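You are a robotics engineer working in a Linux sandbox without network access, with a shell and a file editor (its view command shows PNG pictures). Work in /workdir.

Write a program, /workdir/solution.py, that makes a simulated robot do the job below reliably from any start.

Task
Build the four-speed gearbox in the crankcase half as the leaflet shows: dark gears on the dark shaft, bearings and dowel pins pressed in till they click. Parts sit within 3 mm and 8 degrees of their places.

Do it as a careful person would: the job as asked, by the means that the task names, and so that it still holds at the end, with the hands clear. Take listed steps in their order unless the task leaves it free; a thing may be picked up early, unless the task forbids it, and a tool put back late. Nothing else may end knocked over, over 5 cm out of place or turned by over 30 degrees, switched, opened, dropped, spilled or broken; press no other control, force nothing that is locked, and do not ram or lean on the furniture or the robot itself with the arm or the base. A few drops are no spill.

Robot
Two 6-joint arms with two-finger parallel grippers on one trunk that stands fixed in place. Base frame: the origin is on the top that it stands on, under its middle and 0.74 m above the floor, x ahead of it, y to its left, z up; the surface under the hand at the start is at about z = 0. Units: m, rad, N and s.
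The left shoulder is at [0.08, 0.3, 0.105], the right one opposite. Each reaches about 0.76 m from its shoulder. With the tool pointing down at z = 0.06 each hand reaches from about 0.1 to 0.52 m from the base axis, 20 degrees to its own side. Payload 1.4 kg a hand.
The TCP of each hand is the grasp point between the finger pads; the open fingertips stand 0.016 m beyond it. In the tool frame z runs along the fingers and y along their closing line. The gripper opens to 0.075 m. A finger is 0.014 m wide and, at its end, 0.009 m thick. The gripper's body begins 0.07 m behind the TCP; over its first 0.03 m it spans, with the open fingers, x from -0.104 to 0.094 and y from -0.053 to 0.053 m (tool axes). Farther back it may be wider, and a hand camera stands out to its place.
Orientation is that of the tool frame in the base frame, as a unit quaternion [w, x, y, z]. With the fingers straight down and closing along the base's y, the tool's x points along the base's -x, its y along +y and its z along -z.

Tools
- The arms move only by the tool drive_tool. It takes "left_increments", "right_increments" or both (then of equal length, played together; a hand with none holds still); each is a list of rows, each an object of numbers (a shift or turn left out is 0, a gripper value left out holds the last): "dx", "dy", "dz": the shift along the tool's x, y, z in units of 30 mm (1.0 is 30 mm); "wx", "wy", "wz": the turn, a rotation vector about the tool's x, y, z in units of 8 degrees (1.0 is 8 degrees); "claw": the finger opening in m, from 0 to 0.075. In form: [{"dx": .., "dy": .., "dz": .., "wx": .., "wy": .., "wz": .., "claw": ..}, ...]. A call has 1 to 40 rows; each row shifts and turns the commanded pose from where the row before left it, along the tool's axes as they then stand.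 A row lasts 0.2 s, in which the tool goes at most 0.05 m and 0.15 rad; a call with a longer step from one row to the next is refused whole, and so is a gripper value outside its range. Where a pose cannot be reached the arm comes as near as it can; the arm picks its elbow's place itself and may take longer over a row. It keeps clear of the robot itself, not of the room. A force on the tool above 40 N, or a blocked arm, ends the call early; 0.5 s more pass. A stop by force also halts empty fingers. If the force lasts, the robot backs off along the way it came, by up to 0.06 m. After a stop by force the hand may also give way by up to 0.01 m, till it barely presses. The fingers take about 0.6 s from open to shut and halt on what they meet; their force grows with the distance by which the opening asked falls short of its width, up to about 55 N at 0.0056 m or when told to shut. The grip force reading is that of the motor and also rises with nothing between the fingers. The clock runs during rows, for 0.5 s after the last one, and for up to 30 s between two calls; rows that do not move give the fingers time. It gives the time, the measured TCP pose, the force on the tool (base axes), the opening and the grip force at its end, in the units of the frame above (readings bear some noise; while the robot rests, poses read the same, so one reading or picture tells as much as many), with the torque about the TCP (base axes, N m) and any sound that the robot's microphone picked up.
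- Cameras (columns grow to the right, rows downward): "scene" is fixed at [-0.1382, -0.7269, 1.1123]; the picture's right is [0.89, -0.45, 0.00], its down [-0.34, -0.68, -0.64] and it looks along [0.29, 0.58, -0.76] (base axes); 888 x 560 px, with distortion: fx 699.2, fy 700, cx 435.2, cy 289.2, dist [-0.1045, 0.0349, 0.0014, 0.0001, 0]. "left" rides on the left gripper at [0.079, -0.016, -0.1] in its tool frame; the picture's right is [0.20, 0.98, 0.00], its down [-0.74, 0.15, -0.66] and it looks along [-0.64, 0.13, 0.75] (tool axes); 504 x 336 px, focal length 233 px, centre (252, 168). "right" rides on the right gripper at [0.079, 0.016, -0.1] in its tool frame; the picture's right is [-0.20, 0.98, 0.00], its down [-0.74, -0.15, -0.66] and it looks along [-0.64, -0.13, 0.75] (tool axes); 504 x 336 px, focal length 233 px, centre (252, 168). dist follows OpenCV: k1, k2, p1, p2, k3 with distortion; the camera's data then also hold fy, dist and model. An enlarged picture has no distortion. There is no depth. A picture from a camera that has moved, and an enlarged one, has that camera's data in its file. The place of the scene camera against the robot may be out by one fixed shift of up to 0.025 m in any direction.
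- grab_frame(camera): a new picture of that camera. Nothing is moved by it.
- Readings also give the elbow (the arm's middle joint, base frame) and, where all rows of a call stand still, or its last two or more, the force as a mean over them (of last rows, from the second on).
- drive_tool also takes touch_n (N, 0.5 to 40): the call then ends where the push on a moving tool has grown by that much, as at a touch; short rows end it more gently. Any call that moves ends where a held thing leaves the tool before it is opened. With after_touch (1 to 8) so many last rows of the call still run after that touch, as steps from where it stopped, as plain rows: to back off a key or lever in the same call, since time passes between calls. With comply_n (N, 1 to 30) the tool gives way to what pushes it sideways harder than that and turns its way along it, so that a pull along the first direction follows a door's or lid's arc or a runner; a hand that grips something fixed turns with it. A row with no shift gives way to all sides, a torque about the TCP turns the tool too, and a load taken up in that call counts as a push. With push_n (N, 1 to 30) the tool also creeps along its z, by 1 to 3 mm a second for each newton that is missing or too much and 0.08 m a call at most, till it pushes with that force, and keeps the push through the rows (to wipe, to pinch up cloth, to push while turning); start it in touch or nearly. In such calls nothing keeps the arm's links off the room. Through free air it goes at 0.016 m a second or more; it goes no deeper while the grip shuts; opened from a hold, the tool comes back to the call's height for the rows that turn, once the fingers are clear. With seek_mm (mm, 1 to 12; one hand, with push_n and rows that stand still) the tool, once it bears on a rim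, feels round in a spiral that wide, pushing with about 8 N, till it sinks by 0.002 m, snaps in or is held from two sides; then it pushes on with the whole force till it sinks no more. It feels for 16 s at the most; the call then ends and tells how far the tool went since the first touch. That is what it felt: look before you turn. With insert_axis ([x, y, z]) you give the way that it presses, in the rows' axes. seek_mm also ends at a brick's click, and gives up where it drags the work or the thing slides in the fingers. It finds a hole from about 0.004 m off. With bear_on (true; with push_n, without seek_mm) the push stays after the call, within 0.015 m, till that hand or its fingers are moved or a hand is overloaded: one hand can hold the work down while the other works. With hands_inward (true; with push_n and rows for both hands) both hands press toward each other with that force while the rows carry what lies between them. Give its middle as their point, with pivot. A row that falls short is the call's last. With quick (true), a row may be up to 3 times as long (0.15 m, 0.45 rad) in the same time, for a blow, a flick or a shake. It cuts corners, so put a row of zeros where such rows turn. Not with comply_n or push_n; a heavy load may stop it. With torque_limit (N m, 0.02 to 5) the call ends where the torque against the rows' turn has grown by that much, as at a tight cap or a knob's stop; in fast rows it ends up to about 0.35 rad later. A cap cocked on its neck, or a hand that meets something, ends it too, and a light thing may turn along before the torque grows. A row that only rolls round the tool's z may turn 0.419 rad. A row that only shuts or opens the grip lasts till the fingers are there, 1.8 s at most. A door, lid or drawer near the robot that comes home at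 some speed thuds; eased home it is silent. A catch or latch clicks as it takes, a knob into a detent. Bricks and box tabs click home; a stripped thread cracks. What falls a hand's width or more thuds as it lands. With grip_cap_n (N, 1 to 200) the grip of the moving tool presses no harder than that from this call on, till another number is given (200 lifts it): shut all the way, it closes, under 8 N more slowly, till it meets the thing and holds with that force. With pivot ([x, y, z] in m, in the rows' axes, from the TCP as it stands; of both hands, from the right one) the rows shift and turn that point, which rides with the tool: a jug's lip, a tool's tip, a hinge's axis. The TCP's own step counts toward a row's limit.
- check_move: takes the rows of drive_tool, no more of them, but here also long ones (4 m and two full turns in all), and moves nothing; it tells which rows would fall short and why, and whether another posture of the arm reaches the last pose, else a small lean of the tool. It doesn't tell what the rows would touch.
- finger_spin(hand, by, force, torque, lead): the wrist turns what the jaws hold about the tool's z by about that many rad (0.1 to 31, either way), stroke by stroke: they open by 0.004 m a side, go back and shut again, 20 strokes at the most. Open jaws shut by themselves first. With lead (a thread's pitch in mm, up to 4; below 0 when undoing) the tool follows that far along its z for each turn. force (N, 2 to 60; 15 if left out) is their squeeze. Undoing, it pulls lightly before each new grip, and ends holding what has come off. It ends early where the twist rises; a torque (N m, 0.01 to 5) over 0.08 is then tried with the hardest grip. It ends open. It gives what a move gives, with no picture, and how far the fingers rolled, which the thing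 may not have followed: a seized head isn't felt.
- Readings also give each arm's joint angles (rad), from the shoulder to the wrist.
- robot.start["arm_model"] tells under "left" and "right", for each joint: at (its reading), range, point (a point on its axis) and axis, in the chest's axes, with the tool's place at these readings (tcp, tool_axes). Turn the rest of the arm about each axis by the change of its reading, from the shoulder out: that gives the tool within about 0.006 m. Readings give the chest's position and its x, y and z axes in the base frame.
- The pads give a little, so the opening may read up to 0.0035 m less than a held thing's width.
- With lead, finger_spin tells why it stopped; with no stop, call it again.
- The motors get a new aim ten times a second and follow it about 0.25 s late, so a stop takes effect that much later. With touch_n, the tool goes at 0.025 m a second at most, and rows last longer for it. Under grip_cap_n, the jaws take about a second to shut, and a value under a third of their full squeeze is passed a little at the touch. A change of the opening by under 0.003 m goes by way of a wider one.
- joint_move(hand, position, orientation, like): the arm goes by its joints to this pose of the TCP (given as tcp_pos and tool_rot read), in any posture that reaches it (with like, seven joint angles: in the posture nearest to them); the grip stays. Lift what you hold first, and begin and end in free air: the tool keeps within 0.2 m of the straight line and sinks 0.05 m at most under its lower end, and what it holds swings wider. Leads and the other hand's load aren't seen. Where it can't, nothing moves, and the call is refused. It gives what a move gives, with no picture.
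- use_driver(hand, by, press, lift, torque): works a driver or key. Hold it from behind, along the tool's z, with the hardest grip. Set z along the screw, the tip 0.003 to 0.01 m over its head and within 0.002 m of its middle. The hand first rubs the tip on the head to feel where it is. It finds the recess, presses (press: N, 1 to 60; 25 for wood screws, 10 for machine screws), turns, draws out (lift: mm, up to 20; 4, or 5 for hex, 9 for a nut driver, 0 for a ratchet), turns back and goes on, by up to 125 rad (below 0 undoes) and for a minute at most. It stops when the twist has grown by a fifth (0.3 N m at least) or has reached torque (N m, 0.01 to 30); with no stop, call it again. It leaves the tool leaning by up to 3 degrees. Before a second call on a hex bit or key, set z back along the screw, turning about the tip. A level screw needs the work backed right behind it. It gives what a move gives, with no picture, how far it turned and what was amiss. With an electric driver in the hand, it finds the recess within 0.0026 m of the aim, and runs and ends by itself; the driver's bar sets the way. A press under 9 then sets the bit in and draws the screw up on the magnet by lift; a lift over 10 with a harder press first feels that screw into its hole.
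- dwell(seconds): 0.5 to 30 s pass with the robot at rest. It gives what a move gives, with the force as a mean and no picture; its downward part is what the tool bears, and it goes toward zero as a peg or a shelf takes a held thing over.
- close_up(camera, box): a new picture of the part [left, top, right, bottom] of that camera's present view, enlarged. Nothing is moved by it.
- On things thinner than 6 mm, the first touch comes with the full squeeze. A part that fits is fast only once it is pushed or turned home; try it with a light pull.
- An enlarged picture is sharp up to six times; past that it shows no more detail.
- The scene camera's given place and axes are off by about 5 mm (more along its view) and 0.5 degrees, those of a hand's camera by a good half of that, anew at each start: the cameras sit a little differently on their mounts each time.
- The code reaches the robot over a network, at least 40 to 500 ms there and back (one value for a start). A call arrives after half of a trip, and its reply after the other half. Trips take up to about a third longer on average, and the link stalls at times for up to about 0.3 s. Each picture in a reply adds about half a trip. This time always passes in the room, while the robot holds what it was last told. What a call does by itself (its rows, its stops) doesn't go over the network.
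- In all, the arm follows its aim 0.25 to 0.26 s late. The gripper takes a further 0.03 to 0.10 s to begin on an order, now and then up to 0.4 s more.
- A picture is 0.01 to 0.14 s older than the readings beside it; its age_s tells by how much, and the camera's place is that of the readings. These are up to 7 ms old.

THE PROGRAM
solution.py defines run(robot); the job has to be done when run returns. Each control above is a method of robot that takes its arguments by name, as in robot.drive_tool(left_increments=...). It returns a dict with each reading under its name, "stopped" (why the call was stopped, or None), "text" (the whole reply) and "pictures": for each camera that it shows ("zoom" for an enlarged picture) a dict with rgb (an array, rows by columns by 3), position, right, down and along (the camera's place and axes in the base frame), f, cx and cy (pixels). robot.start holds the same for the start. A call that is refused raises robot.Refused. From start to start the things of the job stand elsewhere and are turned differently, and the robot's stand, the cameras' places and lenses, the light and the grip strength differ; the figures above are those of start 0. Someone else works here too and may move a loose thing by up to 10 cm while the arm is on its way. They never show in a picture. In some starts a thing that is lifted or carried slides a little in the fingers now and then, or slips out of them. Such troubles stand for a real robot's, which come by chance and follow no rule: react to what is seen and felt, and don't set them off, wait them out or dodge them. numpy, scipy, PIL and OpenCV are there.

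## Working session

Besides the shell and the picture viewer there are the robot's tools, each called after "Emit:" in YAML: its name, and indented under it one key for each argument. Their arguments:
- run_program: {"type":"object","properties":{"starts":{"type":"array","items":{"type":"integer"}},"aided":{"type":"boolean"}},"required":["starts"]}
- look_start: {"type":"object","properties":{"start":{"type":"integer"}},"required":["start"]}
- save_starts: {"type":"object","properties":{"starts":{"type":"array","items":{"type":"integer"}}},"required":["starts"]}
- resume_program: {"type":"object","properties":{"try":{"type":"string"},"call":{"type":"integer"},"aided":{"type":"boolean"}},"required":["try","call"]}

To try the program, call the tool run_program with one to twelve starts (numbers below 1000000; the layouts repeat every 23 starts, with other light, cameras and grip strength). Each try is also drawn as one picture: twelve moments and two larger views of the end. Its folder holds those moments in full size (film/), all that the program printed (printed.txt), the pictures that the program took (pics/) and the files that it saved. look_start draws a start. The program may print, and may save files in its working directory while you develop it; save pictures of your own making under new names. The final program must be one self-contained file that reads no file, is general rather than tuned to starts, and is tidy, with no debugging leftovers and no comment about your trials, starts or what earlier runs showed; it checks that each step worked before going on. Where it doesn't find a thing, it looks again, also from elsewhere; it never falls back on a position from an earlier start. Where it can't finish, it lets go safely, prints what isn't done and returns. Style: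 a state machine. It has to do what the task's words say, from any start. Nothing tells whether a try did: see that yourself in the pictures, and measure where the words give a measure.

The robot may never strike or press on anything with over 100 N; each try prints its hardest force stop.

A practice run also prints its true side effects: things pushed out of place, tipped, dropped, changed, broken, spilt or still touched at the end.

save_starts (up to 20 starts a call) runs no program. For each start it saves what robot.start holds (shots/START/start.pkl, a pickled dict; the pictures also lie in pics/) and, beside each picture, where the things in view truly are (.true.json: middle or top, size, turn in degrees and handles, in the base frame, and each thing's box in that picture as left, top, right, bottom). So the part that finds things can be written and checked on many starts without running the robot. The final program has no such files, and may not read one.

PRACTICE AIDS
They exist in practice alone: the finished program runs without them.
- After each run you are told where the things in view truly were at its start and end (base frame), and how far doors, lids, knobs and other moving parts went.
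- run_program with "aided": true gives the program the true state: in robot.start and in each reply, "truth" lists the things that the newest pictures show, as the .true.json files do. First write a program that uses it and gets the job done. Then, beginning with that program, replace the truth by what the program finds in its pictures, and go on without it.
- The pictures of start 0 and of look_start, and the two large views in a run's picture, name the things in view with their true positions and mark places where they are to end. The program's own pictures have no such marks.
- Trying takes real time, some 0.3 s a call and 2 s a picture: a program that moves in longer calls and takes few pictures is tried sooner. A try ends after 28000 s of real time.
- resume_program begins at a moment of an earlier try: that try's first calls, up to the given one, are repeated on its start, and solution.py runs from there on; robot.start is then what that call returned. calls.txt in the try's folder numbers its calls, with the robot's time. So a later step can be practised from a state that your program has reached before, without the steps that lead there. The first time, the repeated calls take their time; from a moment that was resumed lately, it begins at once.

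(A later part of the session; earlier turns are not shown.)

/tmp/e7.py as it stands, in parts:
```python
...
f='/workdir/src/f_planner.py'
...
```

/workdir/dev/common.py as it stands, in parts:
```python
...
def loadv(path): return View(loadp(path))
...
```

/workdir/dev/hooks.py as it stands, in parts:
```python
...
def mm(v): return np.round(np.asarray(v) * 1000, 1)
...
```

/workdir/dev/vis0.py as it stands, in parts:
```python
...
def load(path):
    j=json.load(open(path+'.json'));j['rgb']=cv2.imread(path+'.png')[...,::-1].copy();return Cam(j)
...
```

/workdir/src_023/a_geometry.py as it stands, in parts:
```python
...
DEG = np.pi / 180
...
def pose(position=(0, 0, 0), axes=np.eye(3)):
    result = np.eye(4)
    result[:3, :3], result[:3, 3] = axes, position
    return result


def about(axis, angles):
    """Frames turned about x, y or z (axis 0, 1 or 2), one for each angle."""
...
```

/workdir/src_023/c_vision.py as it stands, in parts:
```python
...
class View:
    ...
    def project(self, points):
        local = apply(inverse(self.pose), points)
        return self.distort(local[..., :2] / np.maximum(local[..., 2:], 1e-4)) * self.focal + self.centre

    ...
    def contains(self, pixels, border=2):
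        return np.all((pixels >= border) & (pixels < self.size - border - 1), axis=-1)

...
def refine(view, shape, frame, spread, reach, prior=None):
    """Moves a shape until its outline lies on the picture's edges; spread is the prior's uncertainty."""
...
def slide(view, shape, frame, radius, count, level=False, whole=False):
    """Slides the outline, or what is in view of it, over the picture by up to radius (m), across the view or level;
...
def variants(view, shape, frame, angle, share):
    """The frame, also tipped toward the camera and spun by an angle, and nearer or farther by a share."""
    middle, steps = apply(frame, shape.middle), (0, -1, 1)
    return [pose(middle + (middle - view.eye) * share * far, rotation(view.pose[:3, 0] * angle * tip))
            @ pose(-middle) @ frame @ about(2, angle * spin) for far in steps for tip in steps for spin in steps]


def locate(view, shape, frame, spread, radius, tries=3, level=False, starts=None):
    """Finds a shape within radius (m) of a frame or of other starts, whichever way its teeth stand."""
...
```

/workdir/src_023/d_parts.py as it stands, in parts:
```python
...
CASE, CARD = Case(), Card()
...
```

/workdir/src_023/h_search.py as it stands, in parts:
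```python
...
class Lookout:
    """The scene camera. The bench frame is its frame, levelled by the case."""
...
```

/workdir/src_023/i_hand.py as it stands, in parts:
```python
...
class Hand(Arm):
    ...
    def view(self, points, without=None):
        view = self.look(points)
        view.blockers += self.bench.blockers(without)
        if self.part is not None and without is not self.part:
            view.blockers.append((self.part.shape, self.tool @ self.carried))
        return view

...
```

```bash
cd /workdir/dev; cat > v6.py <<'E'
from st import *
import os
runs=[r for r in sorted(os.listdir('/workdir/runs')) if r>'014' and os.path.exists(f'/workdir/runs/{r}/calls.txt')]
for r in runs[int(sys.argv[1])::2]:
    files=sorted((f[:-4] for f in glob.glob(f'/workdir/runs/{r}/pics/*.png') if not f.split('/')[-1].startswith('000')),key=lambda f:int(f.split('/')[-1].split('_')[0]))
    if len(files)<2 or not files[0].endswith('scene') or not files[1].endswith('zoom'): print(r,'skip');continue
    whole=loadv(f'/workdir/runs/{r}/pics/000_scene');view=loadv(files[0]);view.pose=whole.pose
    anchors = [pose([x, y, 0]) @ about(2, yaw * DEG) for x in (0.28, 0.44) for y in np.arange(-0.56, 0.5, 0.16) for yaw in range(-24, 25, 6)]
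    anchors = [frame for frame in anchors if view.contains(view.project(frame[:3, 3]))]
    hits = sorted((hit for frame in anchors for hit in slide(view, CASE, frame, 0.09, 2, level=True)), key=lambda hit: -hit[0])
    fits = [refine(view, CASE, frame, Lookout.CASE_SPREAD, 2) for _, frame in hits[:10]]
    best = max(fits, key=lambda fit: (fit.quality - 0.45) * fit.count);frame=best.frame
    zoom=loadv(files[1]);zoom.pose=whole.pose
    fit=refine(zoom,CASE,frame,Lookout.CASE_SPREAD,6)
    f2=locate(zoom,CASE,frame,Lookout.CASE_SPREAD,0.006,6,starts=variants(zoom,CASE,frame,2*DEG,0.02))
    f3=refine(zoom,CASE,f2.frame,Lookout.CASE_SPREAD,3)
    print(r,f'coarse {best.quality:.2f} old {fit.quality:.2f} {mm(fit.frame[:3,3])} new {f2.quality:.2f} d',mm((f2.frame-fit.frame)[:3,3]),f'again {f3.quality:.2f}',mm((f3.frame-f2.frame)[:3,3]),np.degrees(f2.frame[:2,2]).round(1),flush=True)
E
(timeout 500 python3 v6.py 0 > /tmp/v6_0.txt 2>&1 &) ; timeout 500 python3 v6.py 1 > /tmp/v6_1.txt 2>&1; sleep 8; cat /tmp/v6_0.txt /tmp/v6_1.txt | sort | cut -c1-170
```

```text
014_start0 skip
014_start1 skip
014_start10 skip
014_start11 skip
014_start2 skip
014_start3 skip
014_start4 skip
014_start5 skip
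014_start6 skip
014_start7 skip
014_start8 skip
014_start9 skip
015_start0 coarse 0.66 old 0.85 [378.7 124.5  -1.9] new 0.85 d [-0. -0.  0.] again 0.85 [ 0.  0. -0.] [-0.1 -0.2]
015_start1 coarse 0.69 old 0.83 [346.6 112.5   1.9] new 0.83 d [ 0.  0. -0.] again 0.83 [-0.1 -0.1  0.2] [0.4 0.1]
015_start10 coarse 0.76 old 0.83 [ 351.5 -278.5   -1. ] new 0.83 d [ 0. -0. -0.] again 0.83 [-0.   0.1  0.1] [-0.4 -0.9]
015_start11 coarse 0.73 old 0.82 [ 351.5 -384.8   -5.3] new 0.82 d [ 0. -0. -0.] again 0.82 [-0.1  0.   0.1] [ 0.3 -0. ]
015_start2 coarse 0.64 old 0.80 [ 349.5 -281.3   -6.6] new 0.80 d [ 0. -0. -0.] again 0.80 [-0.   0.   0.1] [ 0.4 -0.1]
015_start3 coarse 0.74 old 0.82 [ 372.2 -265.2   -7.1] new 0.82 d [ 0. -0. -0.] again 0.82 [-0.1  0.1  0.1] [-0.1 -0.8]
015_start4 coarse 0.74 old 0.84 [349.7  93.2  12.2] new 0.84 d [-0. -0.  0.] again 0.84 [-0.  -0.   0.1] [ 0.2 -0.3]
015_start5 coarse 0.74 old 0.85 [352.4  98.7   2.7] new 0.85 d [ 0.  0. -0.] again 0.85 [ 0.1  0.1 -0.1] [-0.4 -0.1]
015_start6 coarse 0.75 old 0.82 [ 381.4 -304.    14.6] new 0.82 d [ 0. -0. -0.] again 0.82 [ 0. -0. -0.] [-0.5  0.3]
015_start7 coarse 0.78 old 0.83 [ 368.1 -307.7    4.5] new 0.83 d [ 0. -0. -0.] again 0.83 [-0. -0.  0.] [0.4 0.7]
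015_start8 coarse 0.75 old 0.83 [ 348.4 -289.    -7.6] new 0.83 d [ 0. -0. -0.] again 0.83 [-0.  0.  0.] [-0.2 -0.5]
015_start9 coarse 0.24 old 0.00 [618.8 507.    3.4] new 0.00 d [0. 0. 0.] again 0.00 [0. 0. 0.] [0.  0.1]
016_start0 skip
018_start12 coarse 0.27 old 0.00 [537.6  -5.9   3.1] new 0.00 d [0. 0. 0.] again 0.00 [0. 0. 0.] [-0.1 -0.1]
018_start36 coarse 0.72 old 0.81 [ 378.9 -302.1   -4.3] new 0.81 d [-0.  0.  0.] again 0.81 [-0.1  0.1  0.1] [ 0.4 -0. ]
020_start14 coarse 0.74 old 0.82 [ 383.8 -286.    -3.1] new 0.82 d [-0.  0.  0.] again 0.82 [ 0.1 -0.1 -0.1] [-0.2  0.4]
020_start15 coarse 0.75 old 0.81 [ 358.1 -306.4    0.3] new 0.81 d [0. 0. 0.] again 0.81 [-0.  0.  0.] [-0.  -0.1]
020_start16 coarse 0.71 old 0.80 [ 352.2 -276.1   -2.2] new 0.81 d [ 0. -0. -0.] again 0.80 [-0.1  0.1  0.1] [ 0.1 -0.5]
020_start17 coarse 0.74 old 0.80 [337.9  99.4  10.2] new 0.80 d [-0.  0.  0.] again 0.80 [-0.2 -0.1  0.4] [0.1 0.1]
020_start18 coarse 0.68 old 0.85 [ 374.8 -389.    -6.8] new 0.85 d [ 0.  0. -0.] again 0.85 [ 0.1  0.1 -0.1] [-0.6  0.2]
020_start19 coarse 0.65 old 0.84 [363.1 126.4  12.9] new 0.84 d [-0. -0.  0.] again 0.84 [-0.1 -0.2  0.2] [-0.3  0. ]
020_start20 coarse 0.76 old 0.80 [342.6 112.7  -6.6] new 0.80 d [ 0. -0.  0.] again 0.80 [-0.1 -0.   0.2] [ 0.5 -0. ]
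020_start21 coarse 0.74 old 0.80 [355.  101.8  -1.8] new 0.80 d [-0. -0.  0.] again 0.80 [-0.2 -0.1  0.3] [0.1 0.5]
020_start22 coarse 0.68 old 0.85 [355.2 107.   -2.2] new 0.85 d [-0. -0.  0.] again 0.85 [-0.  -0.1  0.1] [-0.3  0.5]
020_start28 coarse 0.74 old 0.78 [376.  105.    9.9] new 0.78 d [ 0. -0. -0.] again 0.78 [-0.2  0.2  0.6] [ 0.2 -0.1]
020_start35 coarse 0.44 old 0.62 [368.1 107.8   1.5] new 0.62 d [-0. -0.  0.] again 0.62 [-0.1 -0.2  0.2] [ 0.4 -0.3]
020_start59 coarse 0.68 old 0.80 [ 379.7 -315.     5.1] new 0.80 d [ 0. -0. -0.] again 0.80 [-0.  0.  0.] [0.  0.4]
021_start0 skip
021_start5 skip
022_start48 coarse 0.73 old 0.81 [ 381.9 -302.2    1.4] new 0.81 d [ 0. -0. -0.] again 0.81 [ 0.1 -0.1 -0.2] [-0.4  0.4]
022_start50 coarse 0.76 old 0.82 [355.2 117.3   5.7] new 0.82 d [ 0.  0. -0.] again 0.82 [-0.  -0.   0.1] [0.  0.1]
022_start51 coarse 0.67 old 0.84 [359.2 110.1  -0.2] new 0.84 d [-0. -0.  0.] again 0.84 [-0.1 -0.1  0.2] [-0.   0.4]
022_start54 coarse 0.71 old 0.81 [ 346.3 -291.8   -1.4] new 0.81 d [-0.  0.  0.] again 0.81 [ 0. -0. -0.] [0.1 0.1]
022_start55 coarse 0.74 old 0.86 [347.3 113.5   0.6] new 0.86 d [-0. -0.  0.] again 0.86 [-0. -0.  0.] [ 0.3 -0.3]
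022_start57 coarse 0.66 old 0.85 [ 389.1 -397.9    5.3] new 0.85 d [-0. -0.  0.] again 0.85 [-0.1 -0.1  0.1] [-0.4  0. ]
022_start58 coarse 0.69 old 0.85 [366.6  83.1  -1.7] new 0.85 d [-0. -0.  0.] again 0.85 [ 0.  0. -0.] [-0.4  0.3]
022_start61 coarse 0.73 old 0.81 [ 386.4 -296.7   -5.2] new 0.81 d [ 0. -0. -0.] again 0.81 [ 0.1 -0.1 -0.1] [-0.2 -0.1]
022_start64 coarse 0.65 old 0.82 [ 356.9 -417.2    0.2] new 0.82 d [ 0.  0. -0.] again 0.82 [-0.1 -0.1  0.1] [-0.   0.3]
022_start65 coarse 0.72 old 0.85 [368.8  85.1   0.8] new 0.85 d [ 0.  0. -0.] again 0.85 [ 0.  0. -0.] [ 0.2 -0.2]
022_start68 coarse 0.70 old 0.86 [365.4 116.7   4.3] new 0.86 d [ 0.  0. -0.] again 0.86 [-0. -0.  0.] [-0.   0.1]
022_start82 coarse 0.72 old 0.82 [ 385.  -282.2    9.4] new 0.82 d [ 0. -0. -0.] again 0.82 [ 0. -0. -0.] [-0.8  0.1]
023_start24 coarse 0.72 old 0.00 [335.3  91.9  -5.7] new 0.00 d [0. 0. 0.] again 0.00 [0. 0. 0.] [0.4 0.1]
023_start26 coarse 0.75 old 0.82 [ 361.1 -321.5  -10. ] new 0.82 d [-0.  0.  0.] again 0.82 [ 0.  -0.1 -0.1] [0.6 0.6]
023_start29 coarse 0.73 old 0.80 [ 364.4 -294.6   -1.2] new 0.80 d [ 0. -0. -0.] again 0.80 [-0.1  0.1  0.1] [0.6 0.3]
023_start30 coarse 0.73 old 0.83 [ 361.5 -310.5   -5.2] new 0.83 d [ 0. -0. -0.] again 0.83 [ 0. -0. -0.] [-0.  -0.3]
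023_start33 coarse 0.60 old 0.46 [ 339.4 -302.3    2.8] new 0.81 d [ 11.2 -16.  -20.5] again 0.81 [ 0.1 -0.2 -0.2] [ 0.4 -0.5]
023_start37 coarse 0.78 old 0.82 [ 353.  -308.5    0.2] new 0.82 d [-0.  0.  0.] again 0.82 [ 0. -0. -0.] [-0.2  0.1]
023_start39 coarse 0.72 old 0.81 [ 377.2 -295.1   -9.1] new 0.81 d [ 0. -0. -0.] again 0.81 [-0.  0.  0.] [ 0.5 -0.1]
023_start40 coarse 0.73 old 0.77 [349.  112.   -0.1] new 0.77 d [ 0.  0. -0.] again 0.77 [-0.  0.  0.] [ 0.1 -0.1]
023_start43 coarse 0.69 old 0.85 [349.   88.7   3. ] new 0.85 d [0. 0. 0.] again 0.85 [-0.  -0.   0.1] [ 0.4 -0.3]
023_start44 coarse 0.73 old 0.86 [332.6  96.7   6.6] new 0.86 d [-0. -0.  0.] again 0.86 [-0.2 -0.2  0.4] [0.6 0.3]
023_start84 coarse 0.74 old 0.82 [ 369.7 -287.2    0. ] new 0.82 d [ 0. -0. -0.] again 0.82 [-0.  0.  0.] [0.1 0.2]
023_start88 coarse 0.65 old 0.84 [363.   90.8  -6.8] new 0.84 d [-0. -0.  0.] again 0.84 [ 0. -0.  0.] [-0.3  0.8]
```

```bash
cd /workdir; sed -n 150,220p dev/hooks.py | cut -c1-260; cat dev/build.py
```

```text
        return r
    setattr(Job, name, w)
for _s in State:
    if _s is not State.DONE: _wrapstate(_s.name.lower())
def save_state(job):
    n = 19 - len(job.steps)
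    arms = [dict(values=a.calibration.values, covariance=a.calibration.covariance, learnt_at=a.calibration.learnt_at, mount=a.mount, stated=a.stated_mount, commanded=a.commanded, sag=a.sag, band=a.band) for a in job.hands]
    b = job.bench
    P = lambda parts: [(q.name, q.frame, q.evidence, q.brightness, q.propped) for q in parts]
    pickle.dump(dict(n=n, call=_now["call"], arms=arms, case=b.case, card=b.card, holder=b.holder, loose=P(b.loose), built=P(b.built), scene=job.lookout.whole.pose, arm=job.hand.name if job.hand else None), open(f"state{n:02d}.pkl", "wb"))
def run(robot):
    t0 = time.time(); job = Job(Spy(robot))
    import contextlib, io
    try:
        with contextlib.redirect_stdout(io.StringIO()) as out: job.run()
        L(out.getvalue()[:300])
    finally:
        pickle.dump(job.robot.rec, open("rec.pkl", "wb"))
        for a in job.hands: L("calib", a.name, mm(a.sag), mm(a.band), dg(a.calibration.values[:13]), mm(a.calibration.values[13:16]), dg(a.calibration.values[16:19]))
        print("left", len(job.steps), "t", _now["t"], "real", round(time.time() - t0))
import glob,sys
src='\n\n\n'.join(open(f).read().rstrip('\n') for f in sorted(glob.glob('/workdir/src/*.py')))+'\n'
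if len(sys.argv)>1 and sys.argv[1]=='final': open('/workdir/solution.py','w').write(src);sys.exit()
opts=dict(VERBOSE=0,STOP_AFTER=0,DROP={});extra=''
for a in sys.argv[1:]:
    if '=' in a: k,v=a.split('=',1);opts[k]=eval(v)
    else: extra+=open(a).read()
open('/workdir/solution.py','w').write(src+''.join(f'{k}={v!r}\n' for k,v in opts.items())+open('/workdir/dev/hooks.py').read()+extra)
```

```bash
cd /workdir; python3 - <<'E'
import json,glob,re,numpy as np
rows=[]
for d in sorted(glob.glob('runs/0[12][0-9]_start*')):
    if d<'runs/015': continue
    try:
        j=json.load(open(d+'/pics/000_scene.json')); L=open(d+'/log.txt').read().split('\n')
    except Exception: continue
    m=[l for l in L if '  case ' in l]
    rows.append((int(d.split('start')[1])%23,d[5:],np.round(j['position'],2).tolist(),m[0].split()[0] if m else None))
for r in sorted(rows): print(*r)
E
```

```text
0 015_start0 [-0.14, -0.73, 1.11] 5
0 016_start0 [-0.14, -0.73, 1.11] None
1 015_start1 [-0.15, -0.4, 0.9] 5
1 023_start24 [-0.32, -0.47, 0.71] 13
2 015_start2 [-0.07, 0.38, 0.94] 5
2 022_start48 [-0.05, 0.37, 0.96] 5
3 015_start3 [-0.07, 0.39, 0.86] 5
3 023_start26 [0.04, 0.36, 0.93] 5
4 015_start4 [-0.01, -0.29, 0.92] 5
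4 022_start50 [0.06, -0.04, 1.03] 5
5 015_start5 [-0.1, -0.35, 0.94] 5
5 020_start28 [-0.05, 0.35, 1.4] 5
5 022_start51 [-0.13, -0.57, 1.22] 5
6 015_start6 [0.02, 0.45, 0.85] 5
6 023_start29 [-0.06, 0.31, 0.95] 5
7 015_start7 [0.03, 0.32, 0.99] 5
7 023_start30 [-0.21, 0.48, 0.71] 5
8 015_start8 [0.08, 0.38, 0.91] 5
8 022_start54 [-0.21, 0.39, 0.76] 5
9 015_start9 [-0.4, -0.69, 0.86] 13
9 022_start55 [-0.02, -0.38, 0.88] 5
10 015_start10 [0.05, 0.39, 0.99] 5
10 023_start33 [-0.09, 0.34, 0.96] 12
11 015_start11 [-0.13, -0.32, 1.51] 5
11 022_start57 [-0.3, -1.33, 0.89] 5
12 018_start12 [-0.22, -0.78, 1.02] 12
12 020_start35 [-0.43, -1.15, 1.12] 5
12 022_start58 [0.05, -0.5, 0.9] 5
13 018_start36 [-0.02, 0.37, 1.01] 5
13 020_start59 [-0.05, 0.56, 0.82] 5
13 022_start82 [-0.01, 0.6, 0.78] 5
14 020_start14 [-0.06, 0.39, 0.9] 5
14 023_start37 [-0.12, 0.27, 0.96] 5
15 020_start15 [-0.06, 0.38, 0.92] 5
15 022_start61 [-0.16, 0.28, 0.93] 5
15 023_start84 [-0.15, 0.36, 0.88] 5
16 020_start16 [-0.26, 0.36, 0.77] 5
16 023_start39 [-0.17, 0.39, 0.82] 5
17 020_start17 [0.01, -0.13, 1.07] 5
17 023_start40 [0.1, -0.07, 1.1] 5
18 020_start18 [0.01, -1.09, 0.71] 5
18 022_start64 [-0.31, -1.24, 0.96] 5
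19 020_start19 [-0.08, -0.59, 1.28] 5
19 022_start65 [-0.17, -0.55, 0.8] 5
19 023_start88 [-0.34, -0.75, 1.58] 5
20 020_start20 [0.11, 0.05, 1.07] 5
20 023_start43 [-0.08, -0.42, 0.86] 5
21 020_start21 [0.01, 0.02, 1.1] 5
21 023_start44 [-0.16, -0.31, 0.92] 5
22 020_start22 [-0.02, -0.49, 0.93] 5
22 022_start68 [-0.23, -0.5, 0.81] 5
```

```bash
cd /workdir/dev; python3 - <<'E'
import cv2,glob,numpy as np
ims=[]
for r in ('023_start24','020_start35','015_start9','018_start12'):
    fs=sorted(glob.glob(f'/workdir/runs/{r}/pics/*_scene.png'))
    ims.append(cv2.resize(cv2.imread(fs[1]),None,fx=.75,fy=.75))
cv2.imwrite('a.png',np.vstack([np.hstack(ims[:2]),np.hstack(ims[2:])]))
E
```

```text
(no output)
```

View /workdir/dev/a.png

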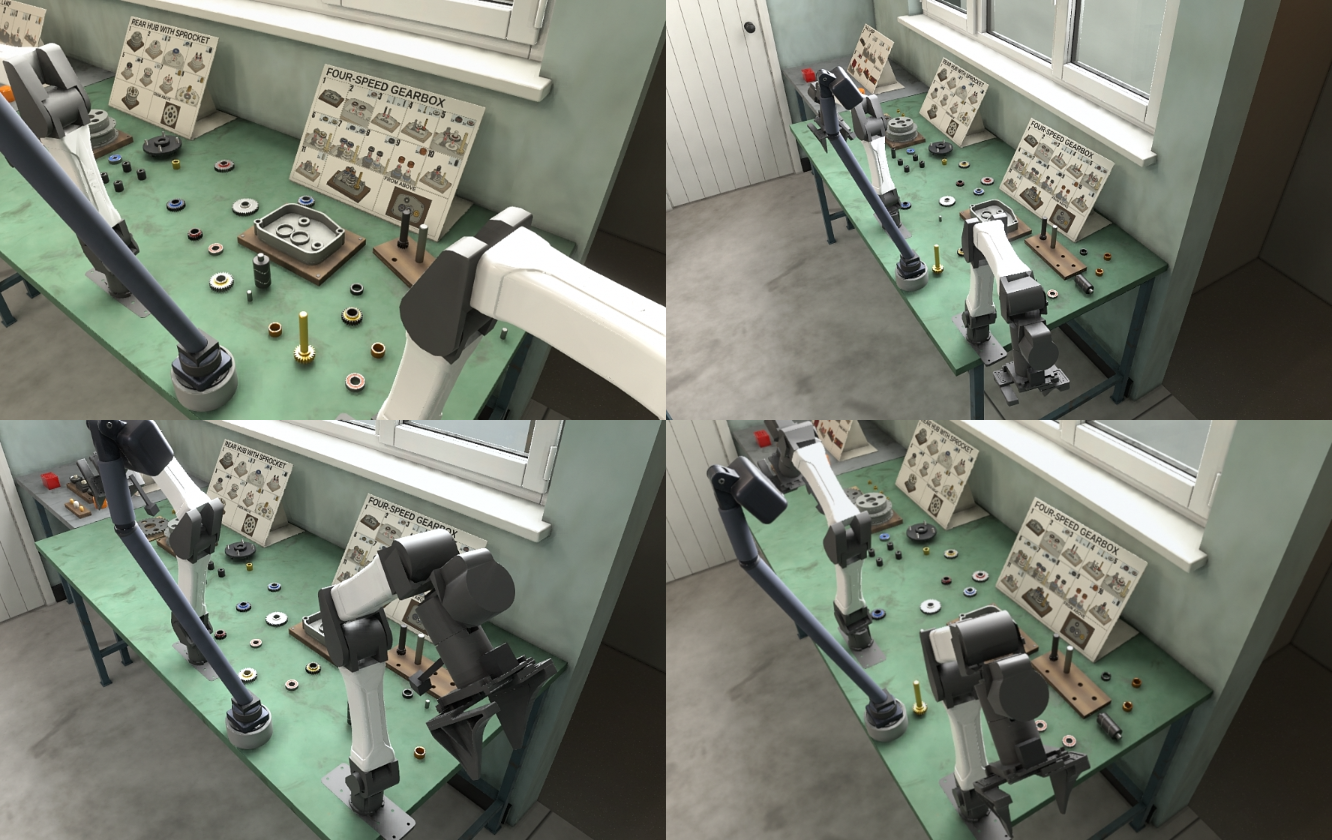

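```bash
cd /workdir; head -16 runs/023_start24/calls.txt | tr '\n' ';'; ls runs/023_start24/pics | head -24 | grep png | tr '\n' ' '; head -3 runs/023_start24/log.txt | cut -c1-120; cat runs/023_start24/pics/006_zoom.json | tr -d ' \n' | cut -c1-600; echo; cat runs/023_start24/pics/000_scene.json | tr -d ' \n' | cut -c1-600; grep -n "SEARCH\|CHOOSE (" runs/023_start24/log.txt | cut -c1-70 | head -20
```

```text
1 5.6 s drive_tool;2 11.0 s drive_tool;3 11.1 s grab_frame;4 14.0 s close_up;5 18.4 s drive_tool;6 22.4 s drive_tool;7 22.6 s grab_frame;8 26.2 s close_up;9 30.1 s drive_tool;10 33.9 s drive_tool;11 34.0 s grab_frame;12 37.7 s close_up;13 38.0 s grab_frame;14 45.3 s drive_tool;15 51.3 s drive_tool;16 51.5 s close_up;000_left.png 000_right.png 000_scene.png 005_scene.png 006_zoom.png 010_scene.png 011_zoom.png 015_scene.png 016_zoom.png 017_scene.png 022_zoom.png 023_zoom.png    0    0.0 SURVEY 
  13   33.9   case [335.5  92.5   0. ] card [518.5  72.9   0. ] missing ['bearing', 'main shaft', 'counter shaft', 'kick
  13   33.9    
{"position":[-0.3159,-0.4691,0.7112],"right":[0.6026,-0.798,0.0],"down":[-0.473,-0.3572,-0.8054],"along":[0.6427,0.4854,-0.5928],"f":2235.4,"cx":-631.6,"cy":-192.6,"age_s":0.102}

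{"position":[-0.3159,-0.4691,0.7112],"right":[0.6026,-0.798,0.0],"down":[-0.473,-0.3572,-0.8054],"along":[0.6427,0.4854,-0.5928],"f":699.2,"cx":435.2,"cy":289.2,"fy":700.0,"dist":[-0.1045,0.0349,0.0014,0.0001,0],"model":"radial","age_s":0.117}
4:  13   33.9 SEARCH 
30:  59  253.6 CHOOSE ('bearing', 'main')
71:  96  318.4 CHOOSE ('bearing', 'counter')
95: 124  394.9 CHOOSE ('bearing', 'counter')
135: 157  449.0 CHOOSE ('main shaft', 'main')
169: 190  500.2 CHOOSE ('counter shaft', 'counter')
207: 241  564.1 CHOOSE ('white bright gear', 'counter')
243: 269  614.4 CHOOSE ('kick shaft', 'kick')
278: 299  664.2 CHOOSE ('red dark gear', 'main')
283: 303  680.5 SEARCH 
337: 404 1493.9 CHOOSE ('red dark gear', 'main')
376: 435 1549.7 CHOOSE ('red bright gear', 'counter')
415: 469 1603.1 CHOOSE ('yellow dark gear', 'main')
453: 501 1654.4 CHOOSE ('yellow bright gear', 'counter')
490: 528 1700.2 CHOOSE ('blue dark gear', 'main')
528: 559 1749.4 CHOOSE ('blue bright gear', 'counter')
563: 590 1797.2 CHOOSE ('spacer ring', 'main')
599: 619 1841.9 CHOOSE ('spacer ring', 'counter')
637: 653 1908.9 CHOOSE ('bronze bush', 'main')
672: 679 1958.6 CHOOSE ('bronze bush', 'counter')
```

```bash
cd /workdir/dev; python3 - <<'E'
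import cv2,glob,numpy as np
fs=sorted(glob.glob('/workdir/runs/023_start24/pics/*.png'))[3:9]
print(fs)
ims=[cv2.resize(cv2.imread(f),(444,280)) for f in fs]
cv2.imwrite('a.png',np.vstack([np.hstack(ims[:3]),np.hstack(ims[3:])]))
E
```

```text
['/workdir/runs/023_start24/pics/005_scene.png', '/workdir/runs/023_start24/pics/006_zoom.png', '/workdir/runs/023_start24/pics/010_scene.png', '/workdir/runs/023_start24/pics/011_zoom.png', '/workdir/runs/023_start24/pics/015_scene.png', '/workdir/runs/023_start24/pics/016_zoom.png']
```

View /workdir/dev/a.png

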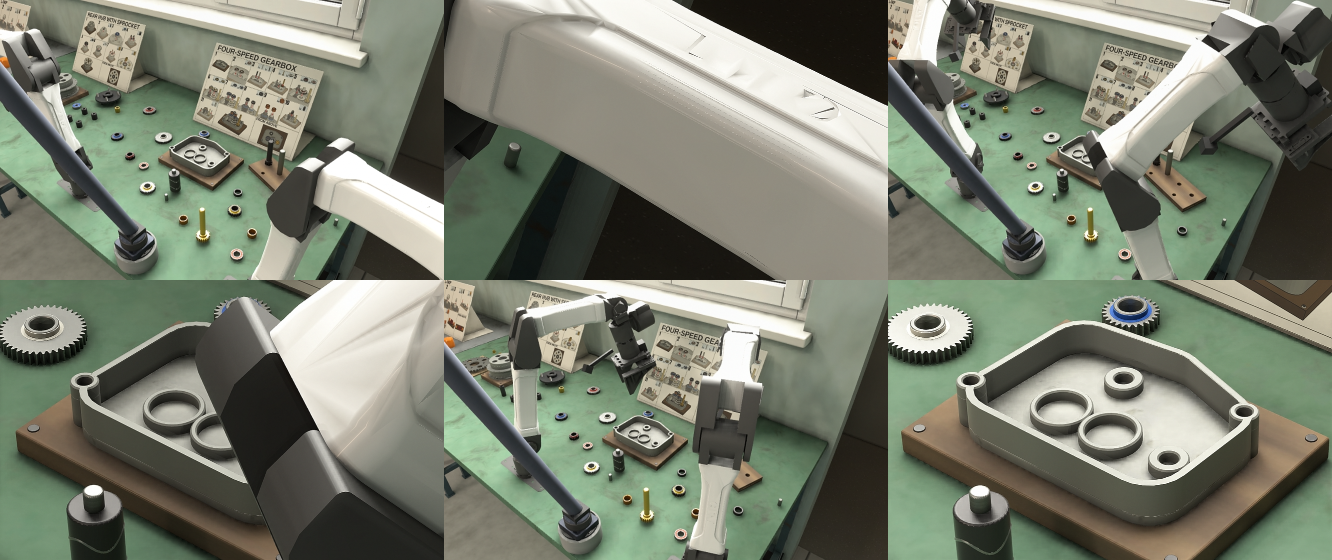

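```bash
cd /workdir && wc -l src/*.py && cat src/h_search.py
```

```text
   105 src/a_geometry.py
   123 src/b_shapes.py
   229 src/c_vision.py
   242 src/d_parts.py
   372 src/e_arm.py
   276 src/f_planner.py
   211 src/g_choice.py
   258 src/h_search.py
   182 src/i_hand.py
   592 src/j_job.py
  2590 total
# ---------------------------------------------------------------- finding parts

GRID = 4 * MM
LEAST_EVIDENCE = {name: 12 if name == "dowel pin" else 35 for name in KINDS}
STANDING_SPREAD = [3 * MM, 3 * MM, 4 * MM, 0.6 * DEG, 0.6 * DEG, 1]
LYING_SPREAD = [4 * MM, 6 * MM, 8 * MM, 8 * DEG, 1 * DEG, 1]
FREE_SPREAD = [8 * MM, 8 * MM, 8 * MM, 15 * DEG, 15 * DEG, 1]


def tint_marks(view, kind, frame):
    """The points of a part at which the view should show a tint, in the part's frame, and that tint."""
    eye = apply(inverse(frame), view.eye)
    if not stands(frame) and (kind.tall or unit(eye)[2] < 0.3):
        return np.outer([0.2, 0.4, 0.6, 0.8], kind.shape.height * UP), TINTS[kind.flank]
    hidden = kind.shape.hides(kind.marks, eye, -0.3 * MM)
    return kind.marks if kind.tall or hidden.all() else kind.marks[~hidden], TINTS[kind.tint]


def tint_scores(view, kind, stance, places):
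    """For parts in a stance at these places: is the kind's tint at its marks, and not beside its outline?"""
    shape, axis, feet = kind.shape, stance[:3, 2], places + stance[:3, 3]
    aside = unit(np.cross(feet - view.eye, axis))[:, None]
    away = np.cross(axis, aside)
    drums = shape.drums[:3] if kind.tall else shape.drums[-1:]
    beside = [(side * (radius + 5 * MM), 0, height) for radius, low, high in drums
              for height in np.arange(high - 2 * MM, low, -25 * MM) for side in (-1, 1)]
    if stands(stance):
        beside += [(0, drums[0][0] + 6 * MM, shape.height), (0, -shape.radius - 6 * MM, 0)]
    else:
        beside += [(0, 0, shape.height + 9 * MM), (0, 0, -9 * MM)]
    beside = np.array(beside)
    outside = feet[:, None] + beside[:, :1] * aside + beside[:, 1:2] * away + beside[:, 2:] * axis
    marks, tint = tint_marks(view, kind, pose(places.mean(0)) @ stance)
    return view.tinted(places[:, None] + apply(stance, marks), tint).mean(1) * (1 - view.tinted(outside, tint).mean(1))


def outline_evidence(part, fit):
    """The length of outline that a fit explains. For a fallen part it counts only if edges of all directions agree."""
    length = max(fit.quality - 0.45, 0) * fit.count * part.shape.spacing / MM
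    return length if part.tidy else length * np.interp(fit.weakest, [0.2, 0.5], [0, 0.8 if part.propped else 0.9])


def weigh(view, part, fit):
    """The evidence that a fit gives for a part: outline explained, as far as the tint agrees."""
    whole = len(part.shape.edges(apply(inverse(fit.frame), view.eye))[0])
    marks, tint = tint_marks(view, part.kind, fit.frame)
    marks = apply(fit.frame, marks)
    marks = marks[view.sees(marks)]
    if fit.count < 0.55 * whole or not len(marks):
        return 0.0
    return outline_evidence(part, fit) * np.interp(view.tinted(marks[None], tint).mean(), [0.15, 0.25, 0.6], [0, 0.6, 1])


def convincing(part):
    return part.evidence > 2.5 * LEAST_EVIDENCE[part.name]


def slewed(part, angles):
    """The part's frame, turned on the bench about its middle."""
    return list(pose(part.place) @ about(2, np.array(angles)) @ pose(-part.place) @ part.frame)


def examine(view, part):
    """The part as the view shows it near where it is supposed to rest."""
    shape, frame = part.shape, part.frame
    if part.propped:
        fit = locate(view, shape, frame, FREE_SPREAD, 8 * MM, starts=variants(view, shape, frame, 8 * DEG, 0.04))
    elif part.standing:
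        fit = locate(view, shape, frame, STANDING_SPREAD, 8 * MM, 2, level=True)
    else:
        fit = locate(view, shape, frame, LYING_SPREAD, 12 * MM, 3, True, slewed(part, np.arange(-8, 9, 2) * DEG))
    origin = fit.frame[:3, 3] if part.propped else view.on_plane(view.project(fit.frame[:3, 3]), frame[2, 3])
    brightness = np.median(sample(view.rgb, view.project(apply(fit.frame, part.kind.marks))[None]))
    return replace(part, frame=part.resting(pose(origin, fit.frame[:3, :3])), evidence=weigh(view, part, fit),
                   brightness=float(brightness))


def grounded(view, part):
    """The part as it would rest on the bare bench, in the same line of sight."""
    rest = Part(part.name, np.eye(4)).resting(part.frame)
    middle = apply(rest, part.shape.middle)
    seen = view.on_plane(view.project(apply(part.frame, part.shape.middle)), middle[2])
    return Part(part.name, pose(seen - middle) @ rest)


def rivals(view, part, names):
    """What else a part might be: one on the bare bench, one that lies the other way round, or a ring or gear of much
    the same size."""
    others = [grounded(view, part)] if part.propped else []
    if part.kind.tall and not part.standing:
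        ends_swapped = pose(part.shape.middle) @ about(0, np.pi) @ pose(-part.shape.middle)
        others.append(replace(part, frame=part.frame @ ends_swapped if part.propped else slewed(part, [np.pi])[0]))
    return others + [replace(part, name=name) for name in names if name != part.name and part.standing
                     and not (part.kind.tall or KINDS[name].tall) and abs(KINDS[name].shape.radius - part.shape.radius) < 5 * MM]


def in_view(view, parts, count):
    """The likeliest of these parts that are not hidden."""
    return [part for part in distinct(parts, 0.3) if view.sees(apply(part.frame, [0.8 * part.shape.height * UP]))[0]][:count]


def tint_suspects(view, region, name, stances):
    """Where in a region (a grid of places on the bench) the tints suggest a part in one of these stances."""
    kind, shown = KINDS[name], view.contains(view.project(region + 0.02 * UP), -10)
    if not shown.any():
        return []
    scores = np.zeros((len(stances), *shown.shape), np.float32)
    for layer, stance in zip(scores, stances):
        layer[shown] = np.concatenate([tint_scores(view, kind, stance, places)
                                       for places in np.array_split(region[shown], min(4, shown.sum()))])
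        layer[:] = 0.5 * layer + 0.5 * cv2.blur(layer, (3, 3))
    best = scores.max(0)
    peaks = np.argwhere((best >= cv2.dilate(best, np.ones((7, 7)))) & (best > 0.2))
    return in_view(view, [Part(name, pose(region[i, j]) @ stances[scores[:, i, j].argmax()], best[i, j]) for i, j in peaks], 7)


def outline_suspects(view, name, anchors, radius):
    """Where within a radius of these frames the edges suggest a part, the likeliest first."""
    kind = KINDS[name]
    hits = [hit for anchor in anchors if view.contains(view.project(apply(anchor, kind.shape.middle)), -30)
            for hit in slide(view, kind.shape, anchor, radius, 2, level=True, whole=True)]
    hits.sort(key=lambda hit: -hit[0])
    return [Part(name, frame, score * (0.3 + tint_scores(view, kind, frame, np.zeros((1, 3)))[0])) for score, frame in hits[:150]]


def suspects(view, region, name, stances):
    anchors = [pose(place) @ stance for place in region[11::22, 11::22].reshape(-1, 3) for stance in stances]
    return distinct(tint_suspects(view, region, name, stances) + in_view(view, outline_suspects(view, name, anchors, 0.05), 3), 0.1)


def propped_suspects(view, region, name, bench):
    """Where the edges suggest a part that has come to rest in any pose on or against something."""
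    shape, places = KINDS[name].shape, region[4::8, 4::8].reshape(-1, 3)
    central = np.linalg.norm(places - places.mean(0), axis=1) < 0.135
    places = places[central & (bench.room(places) < max(shape.radius, shape.height / 2))]
    places[:, 2] = bench.support(places, 5 * MM)
    step = 9 * DEG if shape.height > 0.05 else 22 * DEG
    turns = [about(2, yaw) @ about(1, tip) @ pose(-shape.middle) for tip in np.array([4, 25, 48, 70, 90]) * DEG
             for yaw in np.arange(0, 2 * np.pi, step / np.sin(tip))]
    turns = [raised(turn, -np.min(part_balls(shape, turn) @ [0, 0, 1, -1])) for turn in turns]
    parts = outline_suspects(view, name, [pose(place) @ turn for place in places[places[:, 2] < 0.13] for turn in turns], 0.02)
    parts = [replace(part, propped=True) for part in parts if bench.bears(part)]
    fits = [refine(view, shape, part.frame, FREE_SPREAD, 5 * MM * view.scale(part.frame[:3, 3])) for part in parts]
    return in_view(view, [replace(part, frame=fit.frame, evidence=fit.weakest * fit.quality * np.sqrt(fit.count))
                          for part, fit in zip(parts, fits)], 6)


def detect(look, view, region, bench, names, known, lost, hunted):
    """The parts of these kinds that a view shows in a region, the doubtful ones checked by a closer look. A find may turn
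    out to be of another known kind. The lost kinds may have fallen over, and the hunted ones onto something."""
    parts = [part for name in names for part in suspects(view, region, name, [pose(HOLDER_FOOT * UP * (name in IN_HOLDER))])]
    for name in lost.intersection(names):
        parts += suspects(view, region, name, about(2, np.arange(0, 360, 12) * DEG) @ KINDS[name].lying)
        parts += suspects(view, region, name, [np.eye(4)]) if name in IN_HOLDER else []
    parts = [examine(view, part) for part in parts if part.name not in lost or bench.bears(part)]
    finds = confirmed(look, view, [replace(part, propped=part.name in lost and bench.props(part)) for part in parts], known)
    fresh = [find for find in finds if all(np.linalg.norm(find.place - part.place) > 0.015 for part in bench.loose)]
    for name in hunted.intersection(names).difference(find.name for find in fresh if convincing(find)):
        parts = [examine(view, part) for part in propped_suspects(view, region, name, bench)]
        finds += [find for find in confirmed(look, view, parts, []) if bench.bears(find)]
    return distinct(finds)


def confirmed(look, view, parts, known):
    """Those of these parts or of their rivals that hold up, where need be in an enlarged picture."""
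    finds = []
    for part in distinct([part for part in parts if part.evidence > 0.4 * LEAST_EVIDENCE[part.name]])[:12]:
        sure = convincing(part) and part.tidy
        closer = view if sure else look(box(part.frame, part.shape.radius + 0.012, part.shape.height))
        finds += [examine(closer, other) for other in (part, *rivals(view, part, known))]
    return distinct([find for find in finds if find.evidence > LEAST_EVIDENCE[find.name] * (1 if find.tidy else 1.3)])


def distinct(parts, share=1.0):
    """Of parts that claim the same place, the one with the most evidence; share scales the room that each takes."""
    parts = sorted(parts, key=lambda part: -part.evidence)
    places, radii, kept = np.array([part.place for part in parts]), np.array([part.shape.radius for part in parts]), []
    for index in range(len(parts)):
        if np.all(np.linalg.norm(places[kept] - places[index], axis=1) > share * (radii[kept] + radii[index])):
            kept.append(index)
    return [parts[index] for index in kept]


def paired(shafts):
    """The two shafts that stand side by side in their holder, the darker one as the main shaft."""
    pairs = [(a, b) for a in shafts for b in shafts
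             if a.brightness < b.brightness and abs(np.linalg.norm(a.place - b.place) - HOLDER_PITCH) < 7 * MM]
    pair = max(pairs, key=lambda pair: pair[0].evidence * pair[1].evidence, default=())
    return [Part(name, shaft.frame, shaft.evidence, shaft.brightness) for name, shaft in zip(IN_HOLDER, pair)]


def grid(low, high):
    """Places on the bench between two corners."""
    return np.stack(np.meshgrid(np.arange(low[0], high[0], GRID), np.arange(low[1], high[1], GRID), [0.0]), -1)[:, :, 0]


def box(frame, radius, height):
    return apply(frame, [(x, y, z) for x in (-radius, radius) for y in (-radius, radius) for z in (0, height)])


def beam(start, end, radius):
    return post(radius, np.linalg.norm(end - start) / MM), pose(start, swing(UP, unit(end - start)))


class Lookout:
    """The scene camera. The bench frame is its frame, levelled by the case."""
    CASE_SPREAD = [0.02, 0.02, 0.02, 1 * DEG, 1 * DEG, 0.1]
    CARD_SPREAD = [0.02, 0.02, 3 * MM, 0.6 * DEG, 1 * DEG, 2 * DEG]
    SPAN = 0.165

    def __init__(self, robot, bench):
        self.robot, self.bench = robot, bench
        self.whole = View(robot.start["pictures"]["scene"])

    def look(self, points=None):
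        view = take_picture(self.robot, "scene", self.whole, points)
        view.pose = self.whole.pose
        view.blockers = [beam(np.zeros(3), UP, 30)]
        for arm in self.bench.arms:
            frames = links(arm.side, arm.joints)
            chain = [shoulder(arm.side) * [1, 1, 0]] + [frame[:3, 3] for frame in frames]
            view.blockers += [beam(start, end, 48) for start, end in zip(chain, chain[1:])]
        return view

    def find_case(self):
        """Finds the case and levels the camera by it; tells whether it was seen."""
        view = self.look()
        anchors = [pose([x, y, 0]) @ about(2, yaw * DEG) for x in (0.28, 0.44) for y in np.arange(-0.56, 0.5, 0.16)
                   for yaw in range(-24, 25, 6)]
        anchors = [frame for frame in anchors if view.contains(view.project(frame[:3, 3]))]
        hits = sorted((hit for frame in anchors for hit in slide(view, CASE, frame, 0.09, 2, level=True)),
                      key=lambda hit: -hit[0])
        fits = [refine(view, CASE, frame, self.CASE_SPREAD, 2) for _, frame in hits[:10]]
        if not fits:
            return False
        frame = max(fits, key=lambda fit: (fit.quality - 0.45) * fit.count).frame
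        fit = refine(self.look(box(frame @ pose(CASE.middle), 0.1, 0)), CASE, frame, self.CASE_SPREAD, 6)
        if fit.quality < 0.55 or fit.count < 300:
            return False
        self.bench.case = upright(raised(fit.frame, -fit.frame[2, 3]))
        self.whole.pose = self.bench.case @ inverse(fit.frame) @ self.whole.pose
        return True

    def find_card(self):
        """Finds the leaflet's card behind the case; tells whether it was seen."""
        view = self.look()
        starts = [pose(self.bench.case[:3, 3] + [x, y, 0]) for x in (0.15, 0.185, 0.22) for y in np.linspace(-0.06, 0.06, 5)]
        hits = sorted((hit for frame in starts for hit in slide(view, CARD, frame, 0.025, 3, level=True)),
                      key=lambda hit: -hit[0])
        fits = [refine(view, CARD, frame, self.CARD_SPREAD, reach) for _, frame in hits[:10] for reach in (4, 8)]
        fit = max(fits, key=lambda fit: fit.quality, default=Fit(starts[0]))
        self.bench.card = upright(raised(fit.frame, -fit.frame[2, 3]))
        return fit.quality > 0.6

    def tiles(self):
        """The middles of enlarged views that cover the bench round the case."""
        middles = [np.array([x, self.bench.case[1, 3] + y, 0]) for x in (0.21, 0.51) for y in (-0.32, 0, 0.32)]
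        return [middle for middle in middles if self.whole.contains(self.whole.project(box(pose(middle), 0.1, 0))).any()]
```

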